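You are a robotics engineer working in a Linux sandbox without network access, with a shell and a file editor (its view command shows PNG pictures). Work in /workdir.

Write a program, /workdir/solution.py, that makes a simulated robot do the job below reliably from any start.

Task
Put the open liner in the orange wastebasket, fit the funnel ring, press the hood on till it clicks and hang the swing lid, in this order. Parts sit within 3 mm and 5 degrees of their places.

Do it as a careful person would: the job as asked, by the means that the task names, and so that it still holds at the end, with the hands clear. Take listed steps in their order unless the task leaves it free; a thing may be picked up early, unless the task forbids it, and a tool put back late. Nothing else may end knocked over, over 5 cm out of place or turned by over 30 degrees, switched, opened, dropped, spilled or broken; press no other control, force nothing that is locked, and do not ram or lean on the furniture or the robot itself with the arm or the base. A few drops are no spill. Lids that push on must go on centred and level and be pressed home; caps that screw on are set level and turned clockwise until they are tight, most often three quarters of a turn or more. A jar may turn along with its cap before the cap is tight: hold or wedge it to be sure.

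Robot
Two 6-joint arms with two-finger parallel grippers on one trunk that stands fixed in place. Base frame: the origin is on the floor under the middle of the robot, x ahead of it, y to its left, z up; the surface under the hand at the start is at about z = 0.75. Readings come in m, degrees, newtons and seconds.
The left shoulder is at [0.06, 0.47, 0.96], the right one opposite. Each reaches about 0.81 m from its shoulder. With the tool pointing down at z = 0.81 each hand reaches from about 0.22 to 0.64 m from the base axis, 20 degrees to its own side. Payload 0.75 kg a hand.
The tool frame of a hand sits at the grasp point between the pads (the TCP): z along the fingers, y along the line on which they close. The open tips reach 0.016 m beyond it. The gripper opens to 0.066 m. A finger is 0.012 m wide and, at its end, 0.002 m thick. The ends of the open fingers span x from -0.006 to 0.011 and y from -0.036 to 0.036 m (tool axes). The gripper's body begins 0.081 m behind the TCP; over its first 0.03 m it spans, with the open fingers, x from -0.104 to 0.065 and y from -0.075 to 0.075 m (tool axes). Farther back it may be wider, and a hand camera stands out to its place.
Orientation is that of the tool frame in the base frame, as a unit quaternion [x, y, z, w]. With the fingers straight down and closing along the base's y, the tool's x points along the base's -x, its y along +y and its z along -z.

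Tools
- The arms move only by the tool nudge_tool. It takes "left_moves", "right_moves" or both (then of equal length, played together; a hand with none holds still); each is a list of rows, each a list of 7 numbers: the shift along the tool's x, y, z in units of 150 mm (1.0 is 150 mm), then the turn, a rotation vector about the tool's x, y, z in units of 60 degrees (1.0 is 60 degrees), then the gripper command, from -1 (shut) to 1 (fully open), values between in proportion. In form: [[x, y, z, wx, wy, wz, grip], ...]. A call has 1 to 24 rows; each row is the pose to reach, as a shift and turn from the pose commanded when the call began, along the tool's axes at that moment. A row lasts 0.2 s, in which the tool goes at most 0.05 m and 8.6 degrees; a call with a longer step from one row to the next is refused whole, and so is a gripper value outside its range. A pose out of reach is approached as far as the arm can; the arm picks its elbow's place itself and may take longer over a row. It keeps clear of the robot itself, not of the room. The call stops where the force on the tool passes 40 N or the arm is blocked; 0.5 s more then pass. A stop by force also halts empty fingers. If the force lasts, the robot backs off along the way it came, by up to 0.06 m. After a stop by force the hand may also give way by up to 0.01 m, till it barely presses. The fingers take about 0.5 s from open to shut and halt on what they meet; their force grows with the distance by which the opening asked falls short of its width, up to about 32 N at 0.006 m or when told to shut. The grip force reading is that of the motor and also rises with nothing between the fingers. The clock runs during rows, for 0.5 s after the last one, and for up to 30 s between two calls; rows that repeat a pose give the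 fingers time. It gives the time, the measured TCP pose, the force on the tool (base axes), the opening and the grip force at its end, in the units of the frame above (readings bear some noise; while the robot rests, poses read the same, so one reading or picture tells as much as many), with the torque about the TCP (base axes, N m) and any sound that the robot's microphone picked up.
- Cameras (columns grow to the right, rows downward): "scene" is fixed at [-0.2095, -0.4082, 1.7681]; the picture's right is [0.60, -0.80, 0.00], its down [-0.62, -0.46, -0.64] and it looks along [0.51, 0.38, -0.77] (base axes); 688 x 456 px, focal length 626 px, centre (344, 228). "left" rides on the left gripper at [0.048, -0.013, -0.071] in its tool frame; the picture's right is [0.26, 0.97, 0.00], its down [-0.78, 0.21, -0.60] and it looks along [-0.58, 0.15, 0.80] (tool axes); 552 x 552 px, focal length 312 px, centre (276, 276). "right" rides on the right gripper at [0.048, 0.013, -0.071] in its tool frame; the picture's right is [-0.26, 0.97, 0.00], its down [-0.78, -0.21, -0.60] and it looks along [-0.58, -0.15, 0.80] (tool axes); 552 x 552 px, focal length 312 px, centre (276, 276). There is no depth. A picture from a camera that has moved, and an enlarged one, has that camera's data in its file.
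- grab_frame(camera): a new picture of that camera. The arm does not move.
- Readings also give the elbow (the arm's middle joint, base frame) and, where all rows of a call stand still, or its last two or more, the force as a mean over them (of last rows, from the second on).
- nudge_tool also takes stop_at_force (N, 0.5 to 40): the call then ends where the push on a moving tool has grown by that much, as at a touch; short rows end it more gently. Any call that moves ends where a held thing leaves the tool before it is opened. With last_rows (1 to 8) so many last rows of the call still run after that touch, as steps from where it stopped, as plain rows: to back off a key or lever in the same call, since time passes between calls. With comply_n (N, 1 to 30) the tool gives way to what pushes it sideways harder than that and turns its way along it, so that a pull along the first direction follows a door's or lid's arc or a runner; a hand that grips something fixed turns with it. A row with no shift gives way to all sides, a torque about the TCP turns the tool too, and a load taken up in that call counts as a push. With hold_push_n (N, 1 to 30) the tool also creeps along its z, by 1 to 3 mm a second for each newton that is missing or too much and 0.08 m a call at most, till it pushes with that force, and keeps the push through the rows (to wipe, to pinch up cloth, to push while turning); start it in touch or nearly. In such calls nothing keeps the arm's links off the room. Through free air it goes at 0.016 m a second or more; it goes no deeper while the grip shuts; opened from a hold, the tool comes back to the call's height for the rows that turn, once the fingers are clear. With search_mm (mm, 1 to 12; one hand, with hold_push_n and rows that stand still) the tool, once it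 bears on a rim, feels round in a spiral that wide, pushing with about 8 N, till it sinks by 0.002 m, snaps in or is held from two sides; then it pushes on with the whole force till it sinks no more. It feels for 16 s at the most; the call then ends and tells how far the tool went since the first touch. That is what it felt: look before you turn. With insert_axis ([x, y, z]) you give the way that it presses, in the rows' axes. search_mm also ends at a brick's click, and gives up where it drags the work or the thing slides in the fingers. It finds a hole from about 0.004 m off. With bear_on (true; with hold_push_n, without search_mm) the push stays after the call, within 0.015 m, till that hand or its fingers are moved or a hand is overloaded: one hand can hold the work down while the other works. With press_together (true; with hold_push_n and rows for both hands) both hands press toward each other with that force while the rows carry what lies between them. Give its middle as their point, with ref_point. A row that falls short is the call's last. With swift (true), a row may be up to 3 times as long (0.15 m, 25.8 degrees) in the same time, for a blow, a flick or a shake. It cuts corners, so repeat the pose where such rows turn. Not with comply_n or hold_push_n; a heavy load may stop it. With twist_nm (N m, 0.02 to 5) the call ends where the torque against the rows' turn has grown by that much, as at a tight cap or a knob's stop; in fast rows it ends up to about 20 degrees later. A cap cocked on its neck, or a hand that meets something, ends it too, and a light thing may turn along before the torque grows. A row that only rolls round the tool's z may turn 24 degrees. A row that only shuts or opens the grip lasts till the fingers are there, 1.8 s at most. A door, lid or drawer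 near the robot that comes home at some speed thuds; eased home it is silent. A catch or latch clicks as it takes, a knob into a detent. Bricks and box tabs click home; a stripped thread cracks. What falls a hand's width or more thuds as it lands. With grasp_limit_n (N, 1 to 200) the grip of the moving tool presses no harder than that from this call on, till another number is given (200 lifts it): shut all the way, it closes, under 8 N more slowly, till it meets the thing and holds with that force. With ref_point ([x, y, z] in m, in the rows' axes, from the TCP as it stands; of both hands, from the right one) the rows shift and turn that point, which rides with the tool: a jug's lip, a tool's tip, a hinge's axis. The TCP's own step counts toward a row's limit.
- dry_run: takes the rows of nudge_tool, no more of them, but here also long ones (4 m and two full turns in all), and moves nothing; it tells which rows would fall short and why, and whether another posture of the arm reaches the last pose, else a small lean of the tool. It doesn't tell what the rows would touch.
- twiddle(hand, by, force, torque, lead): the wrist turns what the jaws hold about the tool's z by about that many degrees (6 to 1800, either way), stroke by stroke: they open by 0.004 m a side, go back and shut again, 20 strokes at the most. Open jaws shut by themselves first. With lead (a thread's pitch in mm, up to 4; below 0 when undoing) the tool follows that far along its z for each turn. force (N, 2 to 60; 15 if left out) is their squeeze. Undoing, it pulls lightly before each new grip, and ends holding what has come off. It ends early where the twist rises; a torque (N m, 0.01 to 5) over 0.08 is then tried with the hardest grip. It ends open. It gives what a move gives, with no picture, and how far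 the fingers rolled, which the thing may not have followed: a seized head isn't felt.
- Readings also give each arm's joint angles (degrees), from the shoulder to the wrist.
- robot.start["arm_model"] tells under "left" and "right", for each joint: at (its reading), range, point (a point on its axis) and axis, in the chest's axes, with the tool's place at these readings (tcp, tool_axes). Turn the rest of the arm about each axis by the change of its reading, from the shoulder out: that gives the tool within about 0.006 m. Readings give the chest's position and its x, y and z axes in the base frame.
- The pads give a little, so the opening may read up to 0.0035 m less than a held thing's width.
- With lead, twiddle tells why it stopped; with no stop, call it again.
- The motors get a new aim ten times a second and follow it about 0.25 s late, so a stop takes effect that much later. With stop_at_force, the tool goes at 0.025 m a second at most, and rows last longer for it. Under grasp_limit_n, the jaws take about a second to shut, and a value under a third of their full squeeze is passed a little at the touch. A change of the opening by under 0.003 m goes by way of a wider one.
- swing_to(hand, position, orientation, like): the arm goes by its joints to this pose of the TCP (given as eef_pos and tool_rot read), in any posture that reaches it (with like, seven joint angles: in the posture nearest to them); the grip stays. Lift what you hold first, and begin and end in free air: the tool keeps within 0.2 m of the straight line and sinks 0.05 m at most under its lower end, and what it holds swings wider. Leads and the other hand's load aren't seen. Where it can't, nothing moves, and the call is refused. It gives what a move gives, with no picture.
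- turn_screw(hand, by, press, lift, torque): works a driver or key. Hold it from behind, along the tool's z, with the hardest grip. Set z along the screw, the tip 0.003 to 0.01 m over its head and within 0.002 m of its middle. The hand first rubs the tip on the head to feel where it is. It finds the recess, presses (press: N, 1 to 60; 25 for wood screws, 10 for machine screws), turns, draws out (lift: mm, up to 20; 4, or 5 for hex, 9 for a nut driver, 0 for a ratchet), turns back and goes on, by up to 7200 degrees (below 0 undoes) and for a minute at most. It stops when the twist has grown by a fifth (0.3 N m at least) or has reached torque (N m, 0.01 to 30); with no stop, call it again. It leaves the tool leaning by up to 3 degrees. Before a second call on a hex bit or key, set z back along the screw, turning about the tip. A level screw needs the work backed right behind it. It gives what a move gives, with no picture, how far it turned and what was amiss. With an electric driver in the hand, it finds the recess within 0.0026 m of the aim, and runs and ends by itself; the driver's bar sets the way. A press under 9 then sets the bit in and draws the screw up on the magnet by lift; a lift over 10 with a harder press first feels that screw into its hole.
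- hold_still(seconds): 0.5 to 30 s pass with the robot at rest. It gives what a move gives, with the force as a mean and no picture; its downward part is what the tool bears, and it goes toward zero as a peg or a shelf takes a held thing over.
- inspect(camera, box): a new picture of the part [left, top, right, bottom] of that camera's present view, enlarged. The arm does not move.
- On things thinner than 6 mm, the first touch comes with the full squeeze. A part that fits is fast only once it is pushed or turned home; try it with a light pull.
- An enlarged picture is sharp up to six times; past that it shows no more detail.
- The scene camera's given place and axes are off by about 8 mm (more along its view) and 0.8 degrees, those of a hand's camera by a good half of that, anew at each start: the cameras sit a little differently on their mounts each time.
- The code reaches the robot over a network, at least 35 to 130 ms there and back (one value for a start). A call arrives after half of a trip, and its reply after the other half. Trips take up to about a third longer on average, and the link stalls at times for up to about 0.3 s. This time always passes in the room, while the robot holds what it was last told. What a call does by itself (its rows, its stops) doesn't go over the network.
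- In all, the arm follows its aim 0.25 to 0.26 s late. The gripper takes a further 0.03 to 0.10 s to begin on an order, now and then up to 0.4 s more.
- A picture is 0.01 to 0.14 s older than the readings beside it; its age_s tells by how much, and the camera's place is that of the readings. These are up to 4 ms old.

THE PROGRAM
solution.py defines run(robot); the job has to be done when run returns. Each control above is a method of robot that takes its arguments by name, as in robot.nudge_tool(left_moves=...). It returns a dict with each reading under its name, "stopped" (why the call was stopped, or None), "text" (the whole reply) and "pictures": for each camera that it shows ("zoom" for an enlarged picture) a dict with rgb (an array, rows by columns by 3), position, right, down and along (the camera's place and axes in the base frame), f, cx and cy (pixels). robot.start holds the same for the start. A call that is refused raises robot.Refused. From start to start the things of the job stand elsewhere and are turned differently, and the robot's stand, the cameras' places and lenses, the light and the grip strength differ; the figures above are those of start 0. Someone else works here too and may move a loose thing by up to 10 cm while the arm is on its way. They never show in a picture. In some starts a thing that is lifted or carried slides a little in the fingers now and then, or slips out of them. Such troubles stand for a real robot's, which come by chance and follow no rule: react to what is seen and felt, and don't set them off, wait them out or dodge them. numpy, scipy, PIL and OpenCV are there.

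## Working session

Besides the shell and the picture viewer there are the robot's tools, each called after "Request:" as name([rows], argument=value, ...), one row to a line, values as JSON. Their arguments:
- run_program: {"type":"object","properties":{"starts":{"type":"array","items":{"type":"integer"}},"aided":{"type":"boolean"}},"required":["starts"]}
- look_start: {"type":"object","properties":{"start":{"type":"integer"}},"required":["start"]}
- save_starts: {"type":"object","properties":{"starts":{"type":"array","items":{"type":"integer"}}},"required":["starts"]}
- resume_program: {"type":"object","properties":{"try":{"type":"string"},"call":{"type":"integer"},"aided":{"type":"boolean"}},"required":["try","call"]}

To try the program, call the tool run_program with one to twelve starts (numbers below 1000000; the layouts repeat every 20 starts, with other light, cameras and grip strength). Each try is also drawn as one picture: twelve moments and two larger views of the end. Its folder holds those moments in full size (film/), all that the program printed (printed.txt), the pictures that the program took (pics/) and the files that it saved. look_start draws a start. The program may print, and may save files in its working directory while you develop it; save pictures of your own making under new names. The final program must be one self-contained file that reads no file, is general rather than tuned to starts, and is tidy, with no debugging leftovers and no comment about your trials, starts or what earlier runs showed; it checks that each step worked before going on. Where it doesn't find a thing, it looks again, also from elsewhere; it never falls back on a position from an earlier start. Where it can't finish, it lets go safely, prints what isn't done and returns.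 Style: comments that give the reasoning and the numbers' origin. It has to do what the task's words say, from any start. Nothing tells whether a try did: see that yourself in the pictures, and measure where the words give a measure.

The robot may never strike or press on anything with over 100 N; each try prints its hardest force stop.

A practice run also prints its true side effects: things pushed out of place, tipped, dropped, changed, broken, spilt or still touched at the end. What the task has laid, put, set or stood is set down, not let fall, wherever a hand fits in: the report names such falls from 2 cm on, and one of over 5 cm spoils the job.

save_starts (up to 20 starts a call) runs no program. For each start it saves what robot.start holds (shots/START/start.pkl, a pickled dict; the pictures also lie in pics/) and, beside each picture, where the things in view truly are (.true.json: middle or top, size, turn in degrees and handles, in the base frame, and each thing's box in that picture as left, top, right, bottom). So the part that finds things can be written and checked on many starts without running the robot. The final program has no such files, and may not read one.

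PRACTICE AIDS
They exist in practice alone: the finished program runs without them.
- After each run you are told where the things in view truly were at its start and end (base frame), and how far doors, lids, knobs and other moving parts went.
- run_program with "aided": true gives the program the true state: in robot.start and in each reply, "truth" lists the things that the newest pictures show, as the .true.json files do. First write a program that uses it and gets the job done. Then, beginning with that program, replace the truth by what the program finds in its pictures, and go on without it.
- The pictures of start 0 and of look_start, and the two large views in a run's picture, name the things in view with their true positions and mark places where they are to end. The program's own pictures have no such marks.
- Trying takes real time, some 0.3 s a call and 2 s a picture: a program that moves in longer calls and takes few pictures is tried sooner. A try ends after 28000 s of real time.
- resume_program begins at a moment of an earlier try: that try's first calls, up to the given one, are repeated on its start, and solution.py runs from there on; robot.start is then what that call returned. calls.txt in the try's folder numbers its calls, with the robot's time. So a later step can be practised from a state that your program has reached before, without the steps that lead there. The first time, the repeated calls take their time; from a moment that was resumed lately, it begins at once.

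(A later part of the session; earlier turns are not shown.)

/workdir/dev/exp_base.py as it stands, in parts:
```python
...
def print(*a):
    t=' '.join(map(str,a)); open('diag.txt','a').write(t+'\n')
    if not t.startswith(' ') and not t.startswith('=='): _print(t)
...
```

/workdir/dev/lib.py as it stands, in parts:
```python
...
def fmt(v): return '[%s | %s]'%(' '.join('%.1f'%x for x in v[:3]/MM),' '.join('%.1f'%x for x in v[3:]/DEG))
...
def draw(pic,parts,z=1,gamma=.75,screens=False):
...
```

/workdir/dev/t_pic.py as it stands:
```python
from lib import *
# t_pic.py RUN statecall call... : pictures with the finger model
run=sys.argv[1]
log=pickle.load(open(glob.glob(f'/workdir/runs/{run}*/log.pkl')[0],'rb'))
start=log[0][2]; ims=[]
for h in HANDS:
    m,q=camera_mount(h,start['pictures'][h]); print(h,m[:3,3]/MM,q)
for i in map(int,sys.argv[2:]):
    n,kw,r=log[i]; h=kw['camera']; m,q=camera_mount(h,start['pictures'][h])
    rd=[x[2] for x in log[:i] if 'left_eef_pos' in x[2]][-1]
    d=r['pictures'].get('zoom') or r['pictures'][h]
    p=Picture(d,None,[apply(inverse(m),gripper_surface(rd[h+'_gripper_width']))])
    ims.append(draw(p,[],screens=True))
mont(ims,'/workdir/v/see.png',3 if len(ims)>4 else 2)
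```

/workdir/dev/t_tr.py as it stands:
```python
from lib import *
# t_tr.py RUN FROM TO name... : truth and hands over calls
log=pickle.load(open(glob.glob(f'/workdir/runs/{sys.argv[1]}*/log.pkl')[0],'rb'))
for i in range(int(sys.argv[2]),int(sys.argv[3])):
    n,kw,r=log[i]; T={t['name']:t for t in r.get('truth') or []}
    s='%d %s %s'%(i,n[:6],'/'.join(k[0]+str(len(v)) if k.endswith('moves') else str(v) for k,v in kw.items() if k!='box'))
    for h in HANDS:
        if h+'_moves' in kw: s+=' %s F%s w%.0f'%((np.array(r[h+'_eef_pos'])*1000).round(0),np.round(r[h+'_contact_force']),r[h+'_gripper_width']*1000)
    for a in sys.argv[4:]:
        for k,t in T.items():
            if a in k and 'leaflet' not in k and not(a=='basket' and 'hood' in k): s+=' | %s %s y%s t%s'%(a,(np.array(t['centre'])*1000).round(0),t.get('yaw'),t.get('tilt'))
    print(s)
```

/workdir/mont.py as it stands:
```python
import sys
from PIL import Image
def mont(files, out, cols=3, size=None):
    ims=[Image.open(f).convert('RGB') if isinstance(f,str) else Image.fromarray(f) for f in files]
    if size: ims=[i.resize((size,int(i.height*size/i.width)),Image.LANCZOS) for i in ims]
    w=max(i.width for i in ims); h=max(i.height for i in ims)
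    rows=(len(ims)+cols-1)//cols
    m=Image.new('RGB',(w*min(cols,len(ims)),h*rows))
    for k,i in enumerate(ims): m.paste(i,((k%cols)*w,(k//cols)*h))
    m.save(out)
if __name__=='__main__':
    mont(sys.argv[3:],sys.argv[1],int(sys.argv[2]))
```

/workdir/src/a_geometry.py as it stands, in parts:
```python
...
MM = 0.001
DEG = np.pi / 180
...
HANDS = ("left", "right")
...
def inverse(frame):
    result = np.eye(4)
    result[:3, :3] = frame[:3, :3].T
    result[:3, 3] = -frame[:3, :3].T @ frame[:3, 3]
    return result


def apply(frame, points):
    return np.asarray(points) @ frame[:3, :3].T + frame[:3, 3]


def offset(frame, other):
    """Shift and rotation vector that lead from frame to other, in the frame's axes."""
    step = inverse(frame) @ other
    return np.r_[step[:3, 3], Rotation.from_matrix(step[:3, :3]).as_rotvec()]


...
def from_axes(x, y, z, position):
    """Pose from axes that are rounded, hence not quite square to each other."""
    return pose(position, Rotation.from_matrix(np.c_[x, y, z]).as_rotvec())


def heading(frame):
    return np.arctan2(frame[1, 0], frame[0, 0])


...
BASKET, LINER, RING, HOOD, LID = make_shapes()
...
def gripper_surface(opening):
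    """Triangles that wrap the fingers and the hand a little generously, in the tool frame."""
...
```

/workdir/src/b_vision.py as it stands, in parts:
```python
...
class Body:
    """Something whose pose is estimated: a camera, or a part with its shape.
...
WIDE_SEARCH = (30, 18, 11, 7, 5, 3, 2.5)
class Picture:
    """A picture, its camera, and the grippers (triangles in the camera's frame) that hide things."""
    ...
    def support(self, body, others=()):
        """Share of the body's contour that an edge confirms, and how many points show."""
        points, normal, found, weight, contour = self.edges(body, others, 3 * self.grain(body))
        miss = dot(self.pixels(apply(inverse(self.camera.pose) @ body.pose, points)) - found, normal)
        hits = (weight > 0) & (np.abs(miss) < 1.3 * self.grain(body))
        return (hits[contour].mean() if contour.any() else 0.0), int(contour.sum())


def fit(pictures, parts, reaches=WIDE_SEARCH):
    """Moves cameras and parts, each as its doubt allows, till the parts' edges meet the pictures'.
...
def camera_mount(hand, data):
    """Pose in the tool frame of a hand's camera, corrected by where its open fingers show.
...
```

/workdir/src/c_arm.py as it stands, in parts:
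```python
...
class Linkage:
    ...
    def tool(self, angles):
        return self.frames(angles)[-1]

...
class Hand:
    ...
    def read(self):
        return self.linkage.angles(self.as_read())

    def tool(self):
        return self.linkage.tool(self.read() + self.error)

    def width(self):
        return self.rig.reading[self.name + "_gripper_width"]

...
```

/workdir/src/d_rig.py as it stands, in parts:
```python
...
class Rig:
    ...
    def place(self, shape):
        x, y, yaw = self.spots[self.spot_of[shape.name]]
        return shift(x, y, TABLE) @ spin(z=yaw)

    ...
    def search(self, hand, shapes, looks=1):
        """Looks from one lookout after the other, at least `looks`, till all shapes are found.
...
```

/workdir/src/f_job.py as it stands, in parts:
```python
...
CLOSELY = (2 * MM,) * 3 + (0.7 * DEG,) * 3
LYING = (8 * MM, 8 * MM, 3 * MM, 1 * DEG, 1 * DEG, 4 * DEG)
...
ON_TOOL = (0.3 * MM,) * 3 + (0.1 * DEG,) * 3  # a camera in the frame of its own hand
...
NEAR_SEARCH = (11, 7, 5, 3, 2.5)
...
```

```bash
cd /workdir/dev && grep -n "grab_frame" ../runs/038_start154/calls.txt | sed -n 26,36p | cut -c1-60; python3 t_pic.py 038_start154 120 126 141 147 2>&1 | tail -3; python3 t_tr.py 038_start154 139 148 ring | cut -c1-190;  python3 t_tr.py 038_start154 181 192 ring | cut -c1-190
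```

```text
154:154 376.1 s grab_frame
156:156 380.1 s grab_frame
160:160 411.9 s grab_frame
162:162 414.6 s grab_frame
168:168 425.2 s grab_frame
172:172 433.4 s grab_frame
175:175 439.0 s grab_frame
177:177 443.0 s grab_frame
181:181 473.9 s grab_frame
183:183 476.7 s grab_frame
189:189 487.3 s grab_frame
left [ 50.77648371 -15.94831025 -73.50794391] 0.6428571428571429
right [ 38.63458052   8.15231325 -58.14384708] 0.8392857142857143
139 grab_f right | ring [ 541. -264.  762.] y-109.0 t0
140 nudge_ r5 [ 460. -253.  796.] F[-4. -4.  3.] w23 | ring [ 541. -264.  762.] y-109.0 t0
141 grab_f right | ring [ 541. -264.  762.] y-109.0 t0
142 nudge_ r9 [ 471. -258.  781.] F[ 2.  2. -3.] w23 | ring [ 541. -264.  762.] y-109.0 t0
143 nudge_ r9 [ 483. -261.  768.] F[ 0.  2. -1.] w23 | ring [ 554. -266.  774.] y-109.0 t21
144 nudge_ r6 [ 486. -261.  769.] F[ 1.  0. -1.] w23 | ring [ 557. -266.  772.] y-109.0 t17
145 nudge_ r6 [ 486. -260.  769.] F[ 2.  2. -1.] w23 | ring [ 558. -266.  773.] y-110.0 t18
146 nudge_ r6 [ 485. -261.  769.] F[ 4.  3. -3.] w23 | ring [ 558. -266.  773.] y-109.0 t18
147 grab_f right | ring [ 558. -266.  773.] y-109.0 t18
181 grab_f right | ring [ 578. -269.  762.] y-107.0 t0
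182 nudge_ r5 [ 497. -262.  798.] F[-3. -2.  2.] w23 | ring [ 578. -269.  762.] y-107.0 t0
183 grab_f right | ring [ 578. -269.  762.] y-107.0 t0
184 nudge_ r9 [ 507. -267.  781.] F[ 4.  3. -2.] w23 | ring [ 578. -269.  762.] y-107.0 t0
185 nudge_ r9 [ 521. -269.  767.] F[ 1.  1. -1.] w22 | ring [ 578. -269.  762.] y-107.0 t0
186 nudge_ r6 [ 521. -268.  769.] F[ 3.  2. -2.] w23 | ring [ 578. -269.  762.] y-107.0 t0
187 nudge_ r6 [ 520. -269.  769.] F[-2. -2.  1.] w23 | ring [ 578. -269.  762.] y-107.0 t0
188 nudge_ r6 [ 522. -268.  769.] F[ 4.  2. -1.] w23 | ring [ 578. -269.  762.] y-107.0 t0
189 grab_f right | ring [ 578. -269.  762.] y-107.0 t0
190 nudge_ r4 [ 522. -269.  770.] F[2. 1. 1.] w5 | ring [ 577. -269.  763.] y-107.0 t0
191 nudge_ r6 [ 518. -270.  801.] F[ 6.  3. -6.] w4 | ring [ 570. -272.  784.] y-108.0 t11
```

View /workdir/v/see.png

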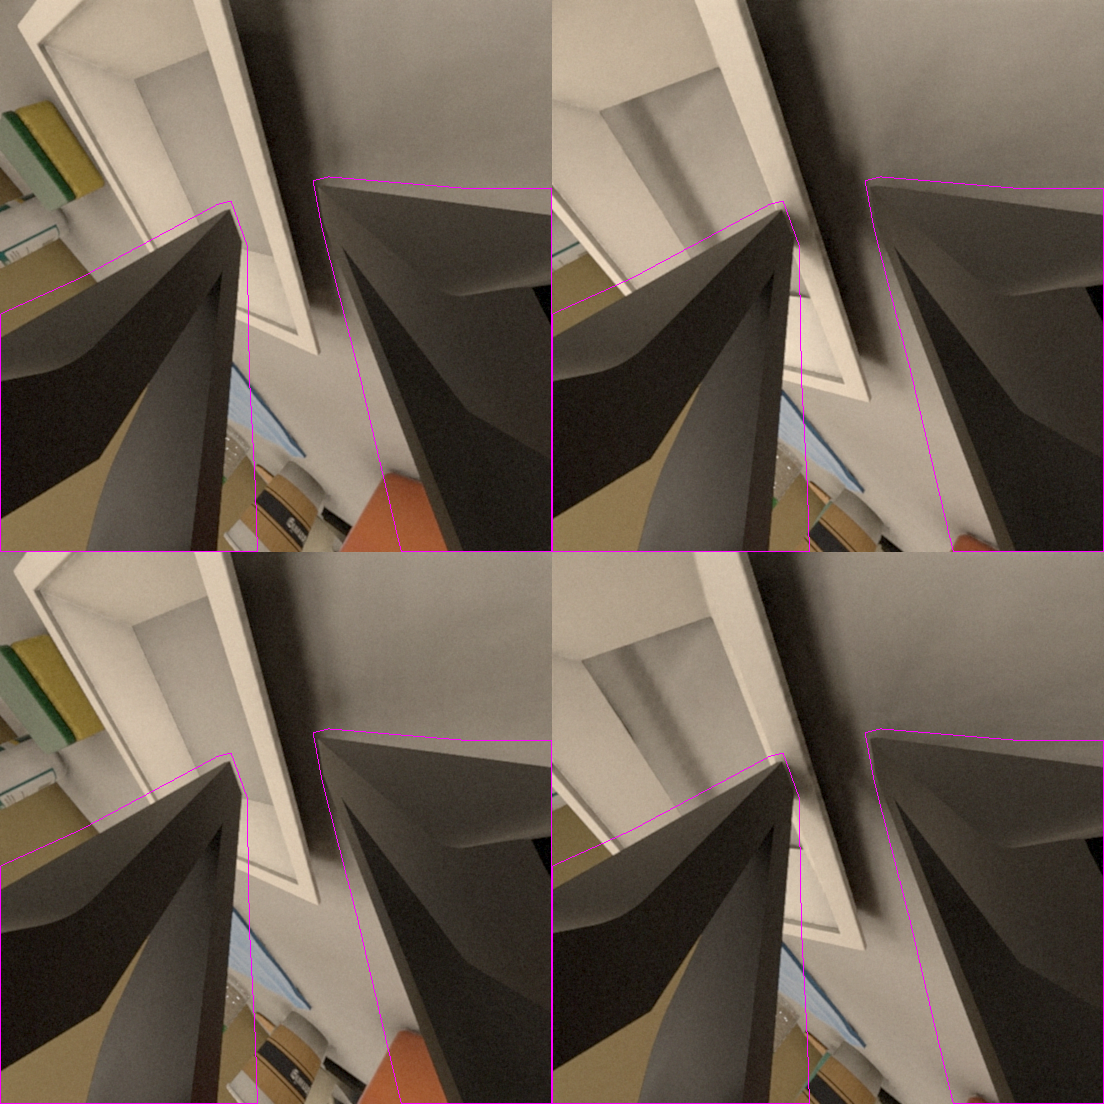

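```bash
cd /workdir/dev && cat > t_mount.py <<'EOF'
from lib import *
def nominal(hand):
    side=1 if hand=='left' else -1
    return from_axes((side * 0.2566, 0.9665, 0), (-0.7756, side * 0.206, -0.5968),(-0.5768, side * 0.1529, 0.8025), (0.048, -side * 0.0125, -0.0715))
def opens(run):
    log=pickle.load(open(glob.glob(f'/workdir/runs/{run}*/log.pkl')[0],'rb')); rd=log[0][2]
    out=[(0,h,rd['pictures'][h]) for h in HANDS if 'pictures' in rd and h in rd['pictures']]
    for i,(n,kw,r) in enumerate(log):
        if n=='grab_frame' and kw['camera'] in HANDS and rd[kw['camera']+'_gripper_width']>.0654: out.append((i,kw['camera'],r['pictures'][kw['camera']]))
        if 'left_eef_pos' in r: rd=r
    return out
if __name__=='__main__':
  for run in sys.argv[1:]:
    for h in HANDS:
        for i,c,d in [o for o in opens(run) if o[1]==h][:8]:
            m,q=camera_mount(h,d); print(run,h,i,((m-nominal(h))[:3,3]/MM).round(1),(offset(nominal(h),m)[3:]/DEG).round(1),'%.2f'%q,'f %.1f'%d['f'])
EOF
python3 t_mount.py 038_start154 038_start143
```

```text
038_start154 left 0 [ 2.8 -3.4 -2. ] [-0.4  0.3 -0.4] 0.64 f 312.2
038_start154 left 4 [-0.4 -1.4  2.9] [ 0.1  0.7 -0.4] 0.36 f 312.2
038_start154 left 6 [ 2.8 -3.1 -2.2] [-0.3  0.1 -0.4] 0.88 f 312.2
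038_start154 left 8 [ 2.8 -3.4 -2.1] [-0.4  0.3 -0.4] 0.77 f 312.2
038_start154 left 133 [ 2.6 -3.4 -2.2] [-0.2  0.3 -0.4] 0.98 f 312.2
038_start154 left 135 [ 2.6 -3.7 -2.3] [-0.3  0.4 -0.5] 0.50 f 312.2
038_start154 left 154 [ 2.7 -3.3 -2.2] [-0.2  0.2 -0.4] 0.98 f 312.2
038_start154 left 156 [ 2.6 -3.8 -2.2] [-0.3  0.5 -0.5] 0.50 f 312.2
038_start154 right 0 [-9.4 -4.3 13.4] [-0.1  0.5 -0.3] 0.84 f 312.2
038_start154 right 11 [-9.4 -4.2 13.4] [-0.1  0.4 -0.3] 0.96 f 312.2
038_start154 right 13 [-9.3 -4.3 13.4] [-0.2  0.5 -0.3] 0.89 f 312.2
038_start154 right 15 [-9.4 -4.1 13.4] [-0.1  0.4 -0.3] 0.71 f 312.2
038_start154 right 109 [-9.4 -4.3 13.4] [-0.1  0.5 -0.3] 0.96 f 312.2
038_start154 right 112 [-9.5 -4.3 13.4] [-0.   0.5 -0.3] 0.96 f 312.2
038_start154 right 114 [-9.3 -4.4 13.3] [-0.1  0.6 -0.3] 0.77 f 312.2
038_start154 right 130 [-9.5 -4.3 13.4] [-0.   0.4 -0.3] 0.96 f 312.2
038_start143 left 0 [-2.8  0.5  0.2] [-0.  -0.  -0.2] 0.93 f 312.2
038_start143 left 4 [-2.9  0.6  0.3] [ 0.  -0.  -0.1] 0.88 f 312.2
038_start143 left 6 [-2.9  0.4  0.3] [-0.   0.1 -0.1] 0.79 f 312.2
038_start143 left 8 [-2.9  0.5  0.2] [ 0.   0.1 -0.1] 0.62 f 312.2
038_start143 left 40 [-3.1  0.5  0.2] [ 0.1  0.1 -0.1] 0.77 f 312.2
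038_start143 left 42 [-2.9  0.2  0.5] [-0.1  0.2 -0.1] 0.73 f 312.2
038_start143 left 66 [-3.   0.4  0.2] [ 0.1  0.1 -0.1] 0.79 f 312.2
038_start143 left 68 [-2.9  0.3  0.4] [-0.1  0.2 -0.1] 0.77 f 312.2
038_start143 right 0 [ 2.3 -1.8  0.9] [-0.1 -0.   0.4] 0.88 f 312.2
038_start143 right 11 [ 2.3 -1.8  0.9] [-0.1 -0.   0.5] 0.98 f 312.2
038_start143 right 13 [ 0.2 -5.7  8.5] [-0.4  0.5 -0.6] 0.29 f 312.2
038_start143 right 15 [ 2.2 -1.4  1. ] [-0.1 -0.2  0.4] 0.95 f 312.2
038_start143 right 71 [ 2.2 -1.8  0.9] [-0.  -0.   0.5] 0.95 f 312.2
038_start143 right 73 [ 2.2 -1.5  0.9] [-0.1 -0.2  0.5] 0.57 f 312.2
038_start143 right 96 [ 2.3 -1.8  0.9] [-0.1 -0.1  0.5] 0.98 f 312.2
038_start143 right 98 [ 2.3 -1.5  1. ] [-0.1 -0.2  0.5] 0.57 f 312.2
```

```bash
cd /workdir/dev && cat > t_tmp.py <<'EOF'
from lib import *
import io
run='038_start154'
log=pickle.load(open(f'/workdir/runs/{run}/log.pkl','rb'))
class U(pickle.Unpickler):
    def persistent_load(s,n): return None if n=='ROBOT' else globals()[n]
    def find_class(s,m,n): return globals()[n] if n in globals() and not m.startswith('numpy') else super().find_class(m,n)
S=pickle.load(open(f'/workdir/runs/{run}/states.pkl','rb'))[1]
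def state(c): return U(io.BytesIO([b for k,l,b in S if k==c][-1])).load()
for c,calls in ((115,range(118,127)),(178,range(181,191))):
    job,args=state(c); plan=args[0]; rig=job.rig; h=rig.right
    print('error',(h.error/DEG).round(1)); part=None
    for i in calls:
        n,kw,r=log[i]
        if n=='nudge_tool': rig.reading=r
        else:
            if part is None: rig.reading=log[i-1][2]
            p=Picture(r['pictures']['right'],Body(h.tool()@h.mount,ON_TOOL),[apply(inverse(h.mount),gripper_surface(h.width()))])
            b=Body(plan.source if part is None else part,LYING,RING); fit([p],[b]); print(i,'fit',p.support(b),fmt(offset(plan.source,b.pose)))
            if p.support(b)[0]>.8: part=b.pose
        print(i,'tool vs grip',fmt(offset(part@plan.grip,h.tool())), 'q',(h.read()/DEG).round(1))
EOF
python3 t_tmp.py
```

```text
error [ 0.  -0.3  0.5 -4.2 -1.  -5.9]
118 fit (np.float64(0.920265780730897), 301) [-2.6 1.1 0.0 | 0.1 -0.1 -0.1]
118 tool vs grip [-2.4 -0.2 -114.3 | -0.3 -0.1 0.2] q [ 51.6  19.9 113.5 -50.6  49.3  28.2]
119 tool vs grip [4.2 3.5 -38.6 | -0.5 0.5 0.2] q [ 44.9  30.  111.6 -59.6  41.8  34.4]
120 fit (np.float64(0.9571984435797666), 257) [-2.5 1.3 0.2 | 0.3 -0.2 0.1]
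120 tool vs grip [4.0 3.7 -38.2 | -0.4 0.8 0.3] q [ 44.9  30.  111.6 -59.6  41.8  34.4]
121 tool vs grip [5.0 5.9 -18.5 | -1.0 1.0 0.3] q [ 43.2  32.9 110.2 -61.   40.2  35.1]
122 tool vs grip [1.6 3.0 -1.1 | -0.2 0.0 0.5] q [ 41.7  35.5 108.7 -65.1  38.5  38. ]
123 tool vs grip [1.7 1.4 0.2 | -0.3 0.5 0.6] q [ 41.5  35.7 108.1 -64.1  38.9  36.8]
124 tool vs grip [1.3 1.4 0.3 | -0.3 0.5 0.4] q [ 41.5  35.7 108.1 -64.1  38.8  36.7]
125 tool vs grip [1.6 0.5 0.0 | 0.0 0.4 0.4] q [ 41.5  35.6 108.2 -64.7  38.9  37.2]
126 fit (np.float64(0.37777777777777777), 225) [1.6 4.2 -2.9 | 1.3 -0.3 0.3]
126 tool vs grip [1.6 0.5 0.0 | 0.0 0.4 0.4] q [ 41.5  35.6 108.2 -64.7  38.9  37.2]
error [ 0.  -0.3  0.5 -4.2 -0.9 -5.8]
181 fit (np.float64(0.9041533546325878), 313) [0.8 1.4 0.1 | 0.1 -0.1 0.3]
181 tool vs grip [0.9 -0.6 -114.4 | -0.3 0.4 0.5] q [ 43.9  21.4 110.7 -52.5  43.5  20.3]
182 tool vs grip [2.8 2.3 -38.4 | -0.3 0.3 0.3] q [ 38.   32.5 106.2 -61.5  36.7  26.2]
183 fit (np.float64(0.9450980392156862), 255) [0.9 1.7 -0.1 | 0.2 -0.2 0.2]
183 tool vs grip [2.9 2.2 -38.2 | -0.2 0.4 0.1] q [ 38.   32.5 106.2 -61.5  36.7  26.2]
184 tool vs grip [4.6 4.1 -18.3 | -0.4 0.6 0.3] q [ 36.6  35.6 104.5 -63.2  35.4  27.3]
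185 tool vs grip [1.9 2.7 1.1 | -0.5 0.4 0.3] q [ 35.2  38.7 101.7 -64.4  34.3  27.6]
186 tool vs grip [1.5 1.2 -0.5 | -0.2 -0.0 0.3] q [ 35.2  38.4 102.1 -65.2  34.   28.1]
187 tool vs grip [2.3 1.8 -0.6 | -0.4 0.4 0.3] q [ 35.2  38.4 101.9 -64.2  34.3  27.3]
188 tool vs grip [1.1 1.6 0.3 | -0.1 -0.1 0.4] q [ 35.2  38.5 102.  -65.5  33.9  28.6]
189 fit (np.float64(0.9637305699481865), 193) [1.4 1.3 0.1 | 0.1 -0.4 0.3]
189 tool vs grip [1.4 1.9 0.1 | -0.1 0.2 0.3] q [ 35.2  38.5 102.  -65.5  33.9  28.6]
190 tool vs grip [1.7 0.2 -0.8 | -0.0 0.2 0.2] q [ 35.2  38.3 102.1 -65.4  34.   28.1]
```

```bash
cd /workdir/dev && python3 t_tr.py 038_start143 51 62 liner | cut -c1-150; python3 t_tr.py 038_start143 83 87 liner | cut -c1-150; python3 t_tr.py 038_start143 108 122 liner | cut -c1-150;  python3 t_tr.py 038_start143 143 160 liner | cut -c1-150; python3 t_pic.py 038_start143 54 56 61 86 111 116
```

```text
51 nudge_ r17 [ 240. -443. 1142.] F[-1. -0. -0.] w26 | liner [437.  56. 808.] yNone tNone
52 nudge_ r20 [334.  -0. 979.] F[1. 1. 3.] w26 | liner [437.  56. 808.] yNone tNone
53 grab_f right | liner [437.  56. 808.] yNone tNone
54 nudge_ r6 [372.   1. 912.] F[1. 1. 4.] w26 | liner [437.  56. 808.] yNone tNone
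55 grab_f right | liner [437.  56. 808.] yNone tNone
56 nudge_ r9 [382.  -2. 890.] F[ 2.  3. -0.] w26 | liner [437.  56. 808.] yNone tNone
57 nudge_ r8 [392.   0. 876.] F[3. 5. 1.] w26 | liner [436.  56. 808.] yNone tNone
58 nudge_ r6 [392.  -0. 875.] F[ 4.  6. -1.] w26 | liner [435.  57. 808.] yNone tNone
59 nudge_ r6 [392.  -1. 875.] F[ 1.  3. -1.] w26 | liner [435.  57. 808.] yNone tNone
60 nudge_ r6 [391.  -2. 876.] F[ 0.  1. -0.] w26 | liner [434.  58. 808.] yNone tNone
61 grab_f right | liner [434.  58. 808.] yNone tNone
83 nudge_ r20 [348. -11. 989.] F[1. 2. 3.] w26 | liner [412.  69. 808.] yNone tNone
84 grab_f right | liner [412.  69. 808.] yNone tNone
85 nudge_ r6 [375.  -2. 919.] F[1. 1. 3.] w26 | liner [412.  69. 808.] yNone tNone
86 grab_f right | liner [412.  69. 808.] yNone tNone
108 nudge_ r20 [348. -10. 990.] F[1. 1. 3.] w26 | liner [412.  69. 808.] yNone tNone
109 grab_f right | liner [412.  69. 808.] yNone tNone
110 nudge_ r6 [375.  -2. 920.] F[-0.  2.  4.] w26 | liner [412.  69. 808.] yNone tNone
111 grab_f right | liner [412.  69. 808.] yNone tNone
112 nudge_ r9 [382.  -1. 898.] F[-0. -1. -2.] w26 | liner [412.  69. 808.] yNone tNone
113 nudge_ r9 [389.   2. 878.] F[ 1. -1. -1.] w26 | liner [411.  69. 808.] yNone tNone
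114 nudge_ r6 [388.   0. 876.] F[ 0.  1. -0.] w26 | liner [385.  73. 808.] yNone tNone
115 nudge_ r6 [388.  -0. 876.] F[-2. -4. -1.] w26 | liner [387.  71. 808.] yNone tNone
116 nudge_ r6 [387.   0. 876.] F[ 0. -0. -1.] w26 | liner [386.  71. 808.] yNone tNone
117 grab_f right | liner [386.  71. 808.] yNone tNone
118 nudge_ r16 [379.   3. 875.] F[ 4.  7. -1.] w26 | liner [384.  65. 808.] yNone tNone
119 nudge_ r6 [380.   1. 878.] F[-2. -1. -1.] w26 | liner [385.  64. 808.] yNone tNone
120 nudge_ r6 [380.   1. 877.] F[2. 4. 0.] w26 | liner [385.  64. 808.] yNone tNone
121 grab_f right | liner [385.  64. 808.] yNone tNone
143 nudge_ r19 [354. -21. 996.] F[2. 3. 3.] w26 | liner [385.  64. 808.] yNone tNone
144 grab_f right | liner [385.  64. 808.] yNone tNone
145 nudge_ r6 [371.  -7. 924.] F[1. 1. 4.] w26 | liner [385.  64. 808.] yNone tNone
146 grab_f right | liner [385.  64. 808.] yNone tNone
147 nudge_ r9 [373.  -7. 900.] F[-1. -1. -1.] w26 | liner [385.  64. 808.] yNone tNone
148 nudge_ r9 [380.  -4. 881.] F[-1. -4. -0.] w26 | liner [385.  64. 808.] yNone tNone
149 nudge_ r6 [379.  -5. 881.] F[-3. -4. -1.] w26 | liner [385.  64. 808.] yNone tNone
150 nudge_ r6 [378.  -6. 881.] F[-1. -3. -0.] w26 | liner [384.  64. 808.] yNone tNone
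151 nudge_ r6 [378.  -4. 881.] F[1. 1. 0.] w26 | liner [384.  64. 808.] yNone tNone
152 grab_f right | liner [384.  64. 808.] yNone tNone
153 nudge_ r7 [373.  -9. 879.] F[ 1.  2. -1.] w26 | liner [383.  61. 809.] yNone tNone
154 nudge_ r6 [373.  -9. 879.] F[-1. -2. -1.] w26 | liner [382.  60. 809.] yNone tNone
155 nudge_ r6 [373.  -8. 880.] F[ 0.  1. -1.] w26 | liner [383.  59. 808.] yNone tNone
156 nudge_ r6 [373.  -9. 879.] F[-0. -2. -1.] w26 | liner [382.  59. 808.] yNone tNone
157 grab_f right | liner [382.  59. 808.] yNone tNone
158 nudge_ r8 [370. -16. 879.] F[-1.  0. -0.] w26 | liner [378.  53. 808.] yNone tNone
159 nudge_ r4 [371. -16. 879.] F[ 1. -3.  0.] w1 | liner [383.  50. 808.] yNone tNone
left [ 45.1981969  -11.96025579 -71.26549028] 0.9285714285714286
right [ 50.33202597  10.69677536 -70.59072796] 0.875Traceback (most recent call last):
  File "/workdir/dev/t_pic.py", line 9, in <module>
    n,kw,r=log[i]; h=kw['camera']; m,q=camera_mount(h,start['pictures'][h])
                     ~~^^^^^^^^^^
KeyError: 'camera'
```

View /workdir/v/see.png

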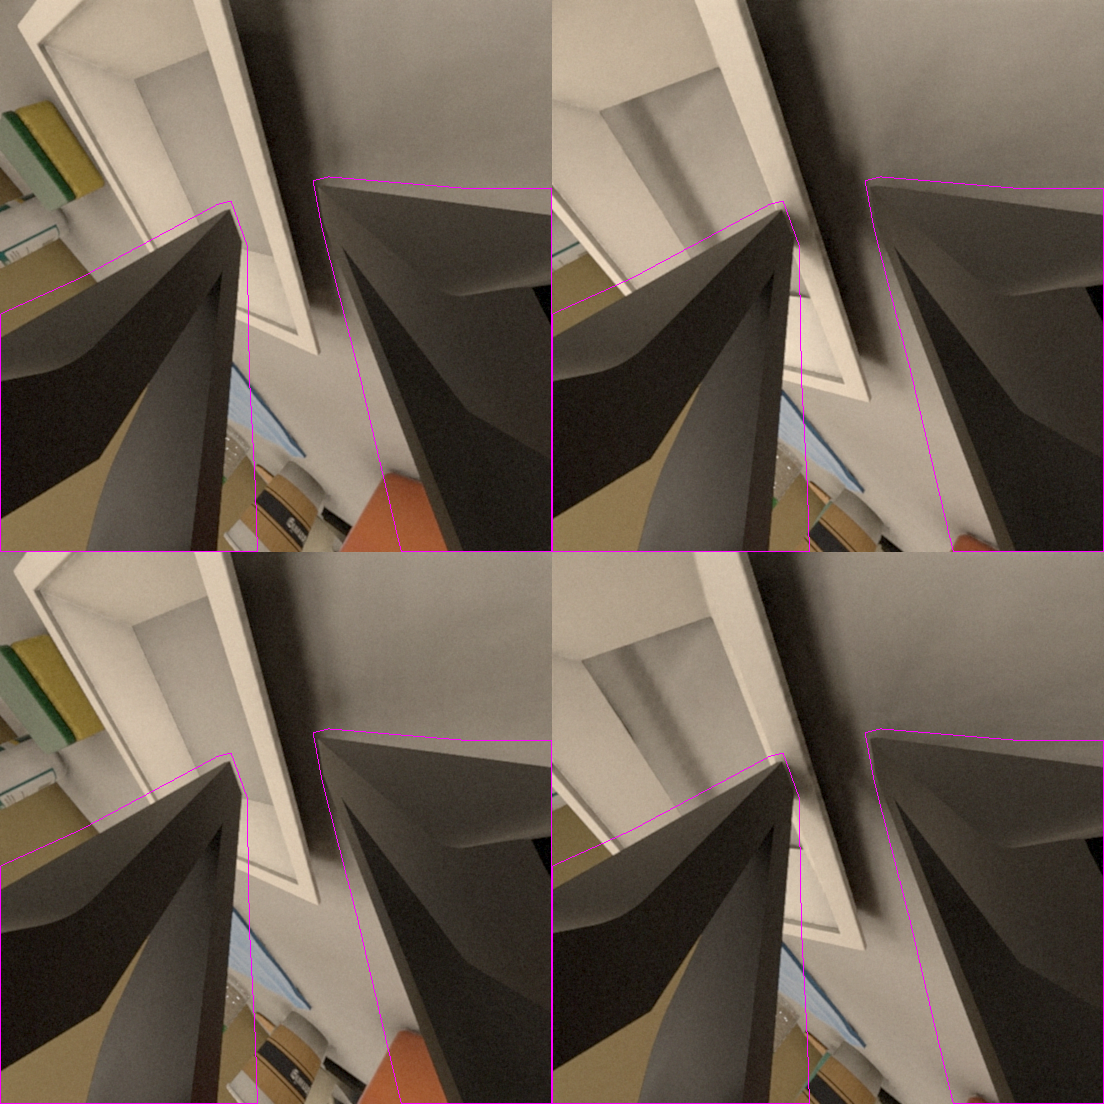

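```bash
cd /workdir/dev && cat >> lib.py <<'EOF'
import io
class _U(pickle.Unpickler):
    def persistent_load(s,n): return None if n=='ROBOT' else globals()[n]
    def find_class(s,m,n): return globals()[n] if n in globals() and not m.startswith('numpy') else super().find_class(m,n)
def states(run): return pickle.load(open(f'/workdir/runs/{run}/states.pkl','rb'))[1]
def state(run,c,label=None): return _U(io.BytesIO([b for k,l,b in states(run) if k==c and label in (None,l)][-1])).load()
def logof(run): return pickle.load(open(f'/workdir/runs/{run}/log.pkl','rb'))
EOF
cat > t_pick.py <<'EOF'
from lib import *
# t_pick.py RUN pickcall... : replays the looks of a pick
run=sys.argv[1]; log=logof(run); ims=[]
for c in map(int,sys.argv[2:]):
    job,args=state(run,c,'pick'); plan=args[0]; rig=job.rig; h=plan.hand; part=plan.source; print('error',(h.error/DEG).round(1),'basket',rig.place(BASKET)[:2,3].round(3),heading(rig.place(BASKET))/DEG,'src',part[:2,3].round(3),heading(part)/DEG); seen=False
    nxt=min(k for k,l,b in states(run) if k>c)
    for i in range(c+1,nxt+1):
        n,kw,r=log[i]
        if 'left_eef_pos' in r: rig.reading=r
        if n=='grab_frame':
            p=Picture(r['pictures'][h.name],Body(h.tool()@h.mount,ON_TOOL),[apply(inverse(h.mount),gripper_surface(h.width()))]); fits=[]
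            for d,re in ((CLOSELY,NEAR_SEARCH),(LYING,WIDE_SEARCH)):
                b=Body(part,d,plan.shape); fit([p],[b],re); fits.append((p.support(b)[0],b))
                if fits[-1][0]>.8: break
            b=max(fits,key=lambda f:f[0])[1]; part=b.pose; print(i,'fit',p.support(b),fmt(offset(plan.source,b.pose))); ims.append(draw(p,[b],gamma=.5)); seen=True
        elif seen: print(i,'tool vs grip',fmt(offset(part@plan.grip,h.tool())))
mont(ims,'/workdir/v/see.png',3 if len(ims)>4 else 2,size=None if len(ims)<7 else 440)
EOF
python3 t_pick.py 038_start143 50 106
```

```text
error [ 0.4 -0.4  0.6 -2.4 -0.4  0.6] basket [ 0.487 -0.101] 158.2030639169647 src [0.443 0.049] -178.57270227435149
53 fit (np.float64(0.7509881422924901), 253) [0.1 -1.1 -1.3 | -0.7 1.7 1.2]
54 tool vs grip [3.8 -3.8 -42.7 | 0.7 -0.1 0.2]
55 fit (np.float64(0.8512820512820513), 195) [1.8 -1.2 0.5 | -1.1 1.8 1.2]
56 tool vs grip [-0.4 -0.5 -17.0 | -0.2 -0.4 -0.1]
57 tool vs grip [0.6 -2.4 0.5 | 0.2 0.0 -0.0]
58 tool vs grip [-0.6 -2.2 1.2 | 0.5 -0.0 -0.1]
59 tool vs grip [-0.3 -1.3 0.8 | 0.2 -0.0 -0.0]
60 tool vs grip [-0.5 -0.7 0.5 | 0.3 0.0 -0.1]
61 fit (np.float64(0.541095890410959), 146) [3.3 -4.5 -0.2 | -1.3 1.7 1.9]
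error [ 0.5 -0.6  0.5 -2.3 -0.4  0.5] basket [ 0.487 -0.098] 158.52563367087262 src [0.416 0.067] -154.81922812761334
109 fit (np.float64(0.7620967741935484), 248) [2.8 1.2 0.0 | -0.6 0.6 0.6]
110 tool vs grip [5.3 -4.4 -43.0 | 0.6 0.7 -0.1]
111 fit (np.float64(0.7071823204419889), 181) [2.7 0.5 -0.5 | -0.7 0.7 -0.1]
112 tool vs grip [3.0 -0.6 -20.4 | 0.3 0.2 -0.3]
113 tool vs grip [1.7 -0.9 0.6 | 0.2 0.0 0.1]
114 tool vs grip [-0.5 0.3 1.6 | -0.2 0.0 -0.2]
115 tool vs grip [-0.5 0.7 1.3 | -0.2 -0.1 -0.1]
116 tool vs grip [-1.0 0.3 1.1 | -0.1 -0.2 0.0]
117 fit (np.float64(0.8424657534246576), 146) [22.2 -15.1 -1.3 | -0.9 1.2 14.8]
118 tool vs grip [-1.0 -1.7 2.2 | 0.2 0.1 -0.3]
119 tool vs grip [-0.9 0.3 -0.7 | 0.1 -0.3 0.2]
120 tool vs grip [-0.2 0.3 0.1 | -0.1 -0.1 0.2]
121 fit (np.float64(0.45588235294117646), 136) [23.6 -11.8 -0.6 | -0.7 1.2 15.1]
```

View /workdir/v/see.png

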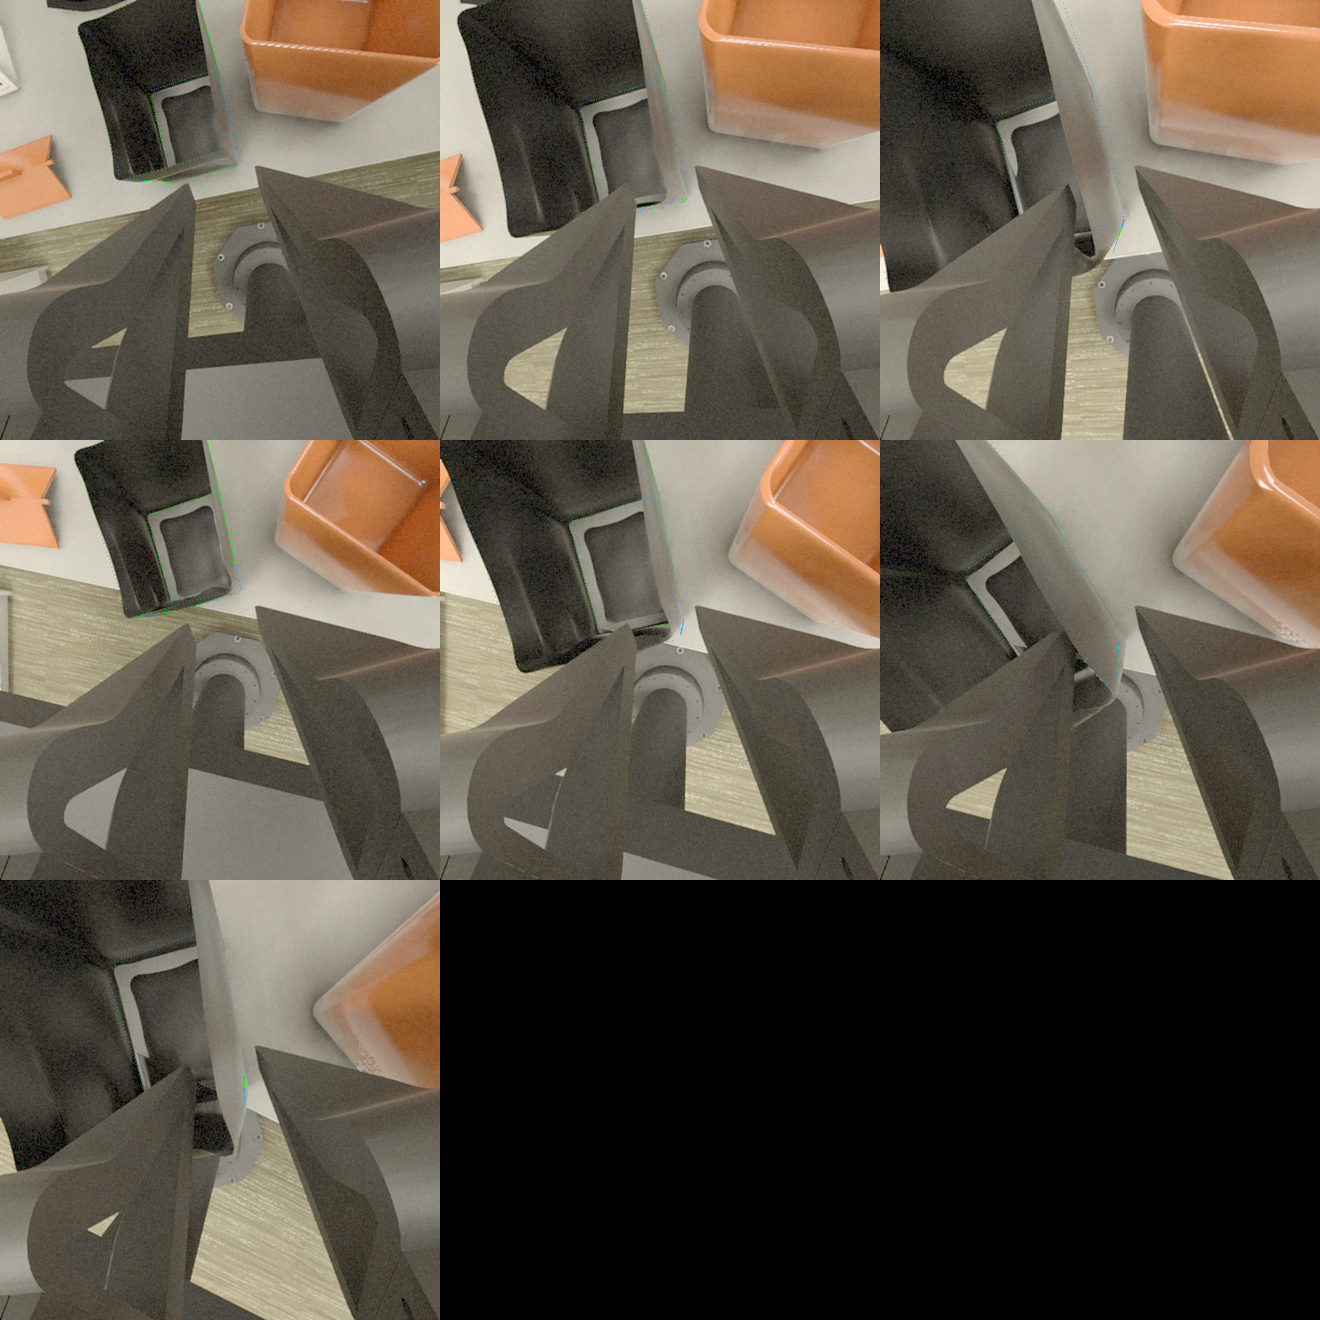

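```bash
cd /workdir/dev && cat > t_tmp.py <<'EOF'
import glob,re,numpy as np
np.set_printoptions(suppress=True)
for f in sorted(glob.glob('/workdir/runs/03[3-9]*/diag.txt')):
    L=[l for l in open(f) if re.match(r'== |  sits|   TRUE liner|  gauge',l)]
    def vec(l): return np.array([float(x) for x in re.search(r'\[([^\]]*)\]',l).group(1).replace('|',' ').split()])
    pairs=[(vec(L[i]),vec(L[i+1])) for i in range(len(L)-1) if L[i].startswith('  sits') and 'TRUE liner' in L[i+1]]
    if not pairs: continue
    sg=np.sign(sum(a[:2]@b[:2] for a,b in pairs))
    for i,l in enumerate(L):
        if l.startswith('== nudge') and i+4<len(L) and L[i+1].startswith('  gauge') and i>1:
            q=int(l.split()[3]); out=np.array([(0,1),(-1,0),(0,-1),(1,0)][q]); t=vec(l)
            b,bm,d,a,am=[-(v[:2]@out) for v in (sg*vec(L[i-1]),vec(L[i-2]),sg*vec(L[i+2]),sg*vec(L[i+4]),vec(L[i+3]))]
            print(f.split('/')[3],l.split()[2][0],q,'xy'[1-q%2],'along %5.1f depth %.0f slant %5.1f lean %5.1f'%(t[0],-t[2],t[3],t[4]),'| before %4.1f (%4.1f) during %4.1f after %4.1f (%4.1f)'%(b,bm,d,a,am),'yaw %.1f > %.1f'%(vec(L[i-2])[5],vec(L[i+3])[5]))
EOF
python3 t_tmp.py | sort -k4,4 -s
```

```text
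033_start125 r 1 x along   1.5 depth 6 slant  25.1 lean   0.0 | before  5.2 ( 4.1) during  3.8 after  4.4 ( 3.8) yaw -0.0 > 0.0
033_start125 r 1 x along   1.5 depth 6 slant  25.1 lean   0.0 | before  5.1 ( 3.8) during  3.7 after  5.1 ( 3.5) yaw -0.2 > -0.2
033_start128 l 3 x along  -7.3 depth 7 slant -25.1 lean  -0.0 | before  0.6 ( 1.7) during  0.6 after  1.5 ( 1.8) yaw 0.4 > 0.4
033_start128 l 3 x along  -7.3 depth 7 slant -25.1 lean  -0.0 | before  0.6 ( 1.7) during  0.6 after  0.6 ( 1.7) yaw 0.2 > -0.0
035_start126 r 1 x along   1.0 depth 42 slant   6.8 lean  32.0 | before  5.5 ( 4.6) during  0.7 after  0.3 ( 1.2) yaw -0.7 > -2.7
035_start137 l 1 x along  -1.2 depth 42 slant   7.0 lean  16.0 | before  1.6 ( 2.5) during  1.3 after  1.6 ( 1.6) yaw 0.2 > -0.1
038_start143 r 1 x along  10.3 depth 42 slant   7.0 lean  16.0 | before  1.3 ( 1.3) during -3.7 after -3.7 (-2.7) yaw -0.9 > -1.3
038_start143 r 3 x along   6.6 depth 42 slant -12.5 lean -10.9 | before  3.7 ( 2.7) during -1.9 after -1.5 (-2.9) yaw -1.3 > 0.3
038_start143 r 1 x along  -1.3 depth 42 slant   6.9 lean  24.0 | before  1.5 ( 2.9) during -4.8 after -4.8 (-1.9) yaw 0.3 > -1.1
038_start147 r 1 x along -13.3 depth 42 slant   7.0 lean   8.0 | before  1.1 ( 0.9) during  0.1 after  0.1 ( 1.0) yaw 0.8 > 0.7
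038_start147 r 1 x along -13.0 depth 42 slant   7.0 lean   8.0 | before  0.1 ( 0.7) during  0.1 after  0.1 ( 0.7) yaw 0.6 > 0.5
038_start149 r 1 x along -28.5 depth 42 slant   6.9 lean  24.0 | before -0.2 ( 0.1) during -0.2 after -0.2 (-0.5) yaw 1.8 > 1.4
038_start149 l 3 x along -28.5 depth 42 slant -12.5 lean  10.9 | before  0.2 ( 0.5) during -1.7 after -1.7 (-1.6) yaw 1.4 > 0.7
038_start149 r 1 x along  -6.8 depth 42 slant   6.9 lean  24.0 | before  1.7 ( 1.4) during  1.7 after  1.7 ( 1.2) yaw 0.7 > 0.7
038_start152 r 3 x along  19.6 depth 42 slant -12.5 lean -10.9 | before  2.0 ( 1.8) during -0.0 after  0.2 ( 0.2) yaw -2.4 > -1.2
033_start125 r 0 y along   7.3 depth 7 slant   0.0 lean  16.0 | before  6.2 ( 7.0) during  4.1 after  6.2 ( 5.6) yaw -0.8 > -0.0
033_start125 r 0 y along   7.3 depth 7 slant   0.0 lean  16.0 | before  5.5 ( 5.4) during  4.8 after  4.8 ( 4.7) yaw 0.0 > -0.2
033_start128 l 0 y along  -3.0 depth 6 slant   0.0 lean   0.0 | before  1.3 ( 3.4) during  1.3 after  1.3 ( 2.7) yaw -0.0 > 0.4
033_start128 l 0 y along  -3.0 depth 6 slant   0.0 lean   0.0 | before  1.7 ( 2.6) during  1.3 after  1.3 ( 2.7) yaw 0.4 > 0.2
033_start130 l 2 y along  -7.3 depth 7 slant -25.1 lean   0.0 | before  0.5 ( 1.6) during  0.5 after  0.5 ( 1.8) yaw -0.5 > -0.1
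033_start130 l 2 y along  -7.3 depth 7 slant -25.1 lean   0.0 | before  0.5 ( 1.8) during  0.5 after  0.5 ( 1.5) yaw -0.1 > -0.2
033_start130 l 2 y along  -7.3 depth 7 slant -25.1 lean   0.0 | before  0.5 ( 1.5) during  0.5 after  0.5 ( 1.9) yaw -0.2 > -0.0
033_start130 l 2 y along  -7.3 depth 7 slant -25.1 lean   0.0 | before  0.5 ( 1.9) during  0.5 after  0.5 ( 1.9) yaw -0.0 > -0.1
035_start145 l 2 y along   5.3 depth 54 slant   6.8 lean -32.0 | before  3.7 ( 2.7) during -1.4 after -0.1 (-1.3) yaw -0.6 > 3.3
038_start143 r 2 y along   1.4 depth 46 slant -12.4 lean -21.8 | before  6.5 ( 4.6) during  6.1 after  4.8 ( 3.7) yaw -0.3 > -0.9
038_start147 r 2 y along   5.9 depth 54 slant   0.0 lean -11.0 | before  5.9 ( 5.3) during  3.0 after  3.0 ( 2.9) yaw -1.4 > 0.8
038_start147 r 2 y along  -6.2 depth 54 slant   0.0 lean -11.0 | before  3.0 ( 2.8) during  2.0 after  3.0 ( 2.2) yaw 0.7 > 0.6
038_start149 r 0 y along -11.9 depth 56 slant   0.0 lean  16.0 | before  3.2 ( 3.7) during  1.9 after  3.2 ( 4.4) yaw 1.9 > 1.8
038_start149 r 0 y along  -4.9 depth 56 slant   0.0 lean  16.0 | before  2.7 ( 3.8) during  1.5 after  2.7 ( 3.4) yaw 0.7 > 0.7
038_start152 r 2 y along  36.0 depth 54 slant   7.0 lean  -0.0 | before  1.4 ( 1.7) during -0.6 after  0.4 ( 0.7) yaw -3.1 > -2.4
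```

```bash
cd /workdir/dev && cat t_land.py; cat t_liner3.py
```

```text
from lib import *
import re
for run in sys.argv[1:]:
  for path in sorted(glob.glob(f'/workdir/runs/{run}*')):
    try: log=pickle.load(open(path+'/log.pkl','rb')); marks=[(c,l) for c,l,_ in pickle.load(open(path+'/states.pkl','rb'))[1]]
    except Exception: continue
    txt=open(path+'/diag.txt').read(); m=re.search(r"== liner (\[.*\])",txt)
    if not m: continue
    ins=[c for c,l in marks if l=='insert'][0]; rel=[c for c,l in marks if l=='release' and c>ins][0]; b=None
    def st(i):
        T={t['name']:t for t in log[i][2].get('truth',[])}; t=T.get('open liner'); b=T.get('orange wastebasket')
        if not t or not b: return None
        R=spin(z=-b['yaw']*DEG)[:3,:3]; c=(np.array(t['corners'])-b['centre'])@R.T/MM
        return R@np.subtract(t['centre'],b['centre'])/MM+(0,0,13),R,b,t['top_z']
    a=st(rel); z=st(rel+4) or st(rel+3)
    if not a or not z: print(path,'?'); continue
    h='left' if m.group(1).split("'")[-2][0]=='l' else 'right'
    tip=a[1]@(apply(toolT(log[rel][2],h),TIP[:3,3])-a[2]['centre'])/MM; ax=0 if re.search(r' 60,',m.group(1).split("'")[-2]) else 1
    s=np.sign(tip[:2]); f=lambda v:(v[:2]*s)[[ax,1-ax]].round(1)
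    miss=re.findall(r'miss (\[.*\])',txt[:txt.find('sits')])[-1]
    print(path[-12:],m.group(1).split("'")[-2],'pre',f(a[0]),'up %.0f'%a[0][2],a[3],'post',f(z[0]),'move',f(z[0]-a[0]),miss)
from lib import *
for run in sys.argv[1:]:
    log=pickle.load(open(f'/workdir/runs/{run}/log.pkl','rb')); last=None; b=None; print('###',run)
    marks={c:l for c,l,_ in pickle.load(open(f'/workdir/runs/{run}/states.pkl','rb'))[1]}
    for i,(n,kw,r) in enumerate(log):
        if i in marks: print('   @',i,marks[i])
        T={t['name']:t for t in r.get('truth',[])}; t=T.get('open liner'); b=T.get('orange wastebasket',b); g=T.get('funnel ring')
        if not t or not b or t['centre'][2]>.83 or np.hypot(*np.subtract(t['centre'],b['centre'])[:2])>.02: continue
        R=spin(z=-b['yaw']*DEG)[:3,:3]; c=(np.array(t['corners'])-b['centre'])@R.T/MM
        d=R@np.subtract(t['centre'],b['centre'])/MM
        key=np.r_[d[:2],t['top_z']/MM]
        if last is None or np.abs(key-last).max()>.9:
            print(i,n,d.round(1),t['top_z'],'cm',c.mean(0)[:2].round(1),c[:,2].round(0),'basket' if 'orange wastebasket' in T else 'old',b['centre'][:2],b['yaw'],b['tilt'],'ring',g and (R@np.subtract(g['centre'],b['centre'])/MM).round(0)); last=key
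```

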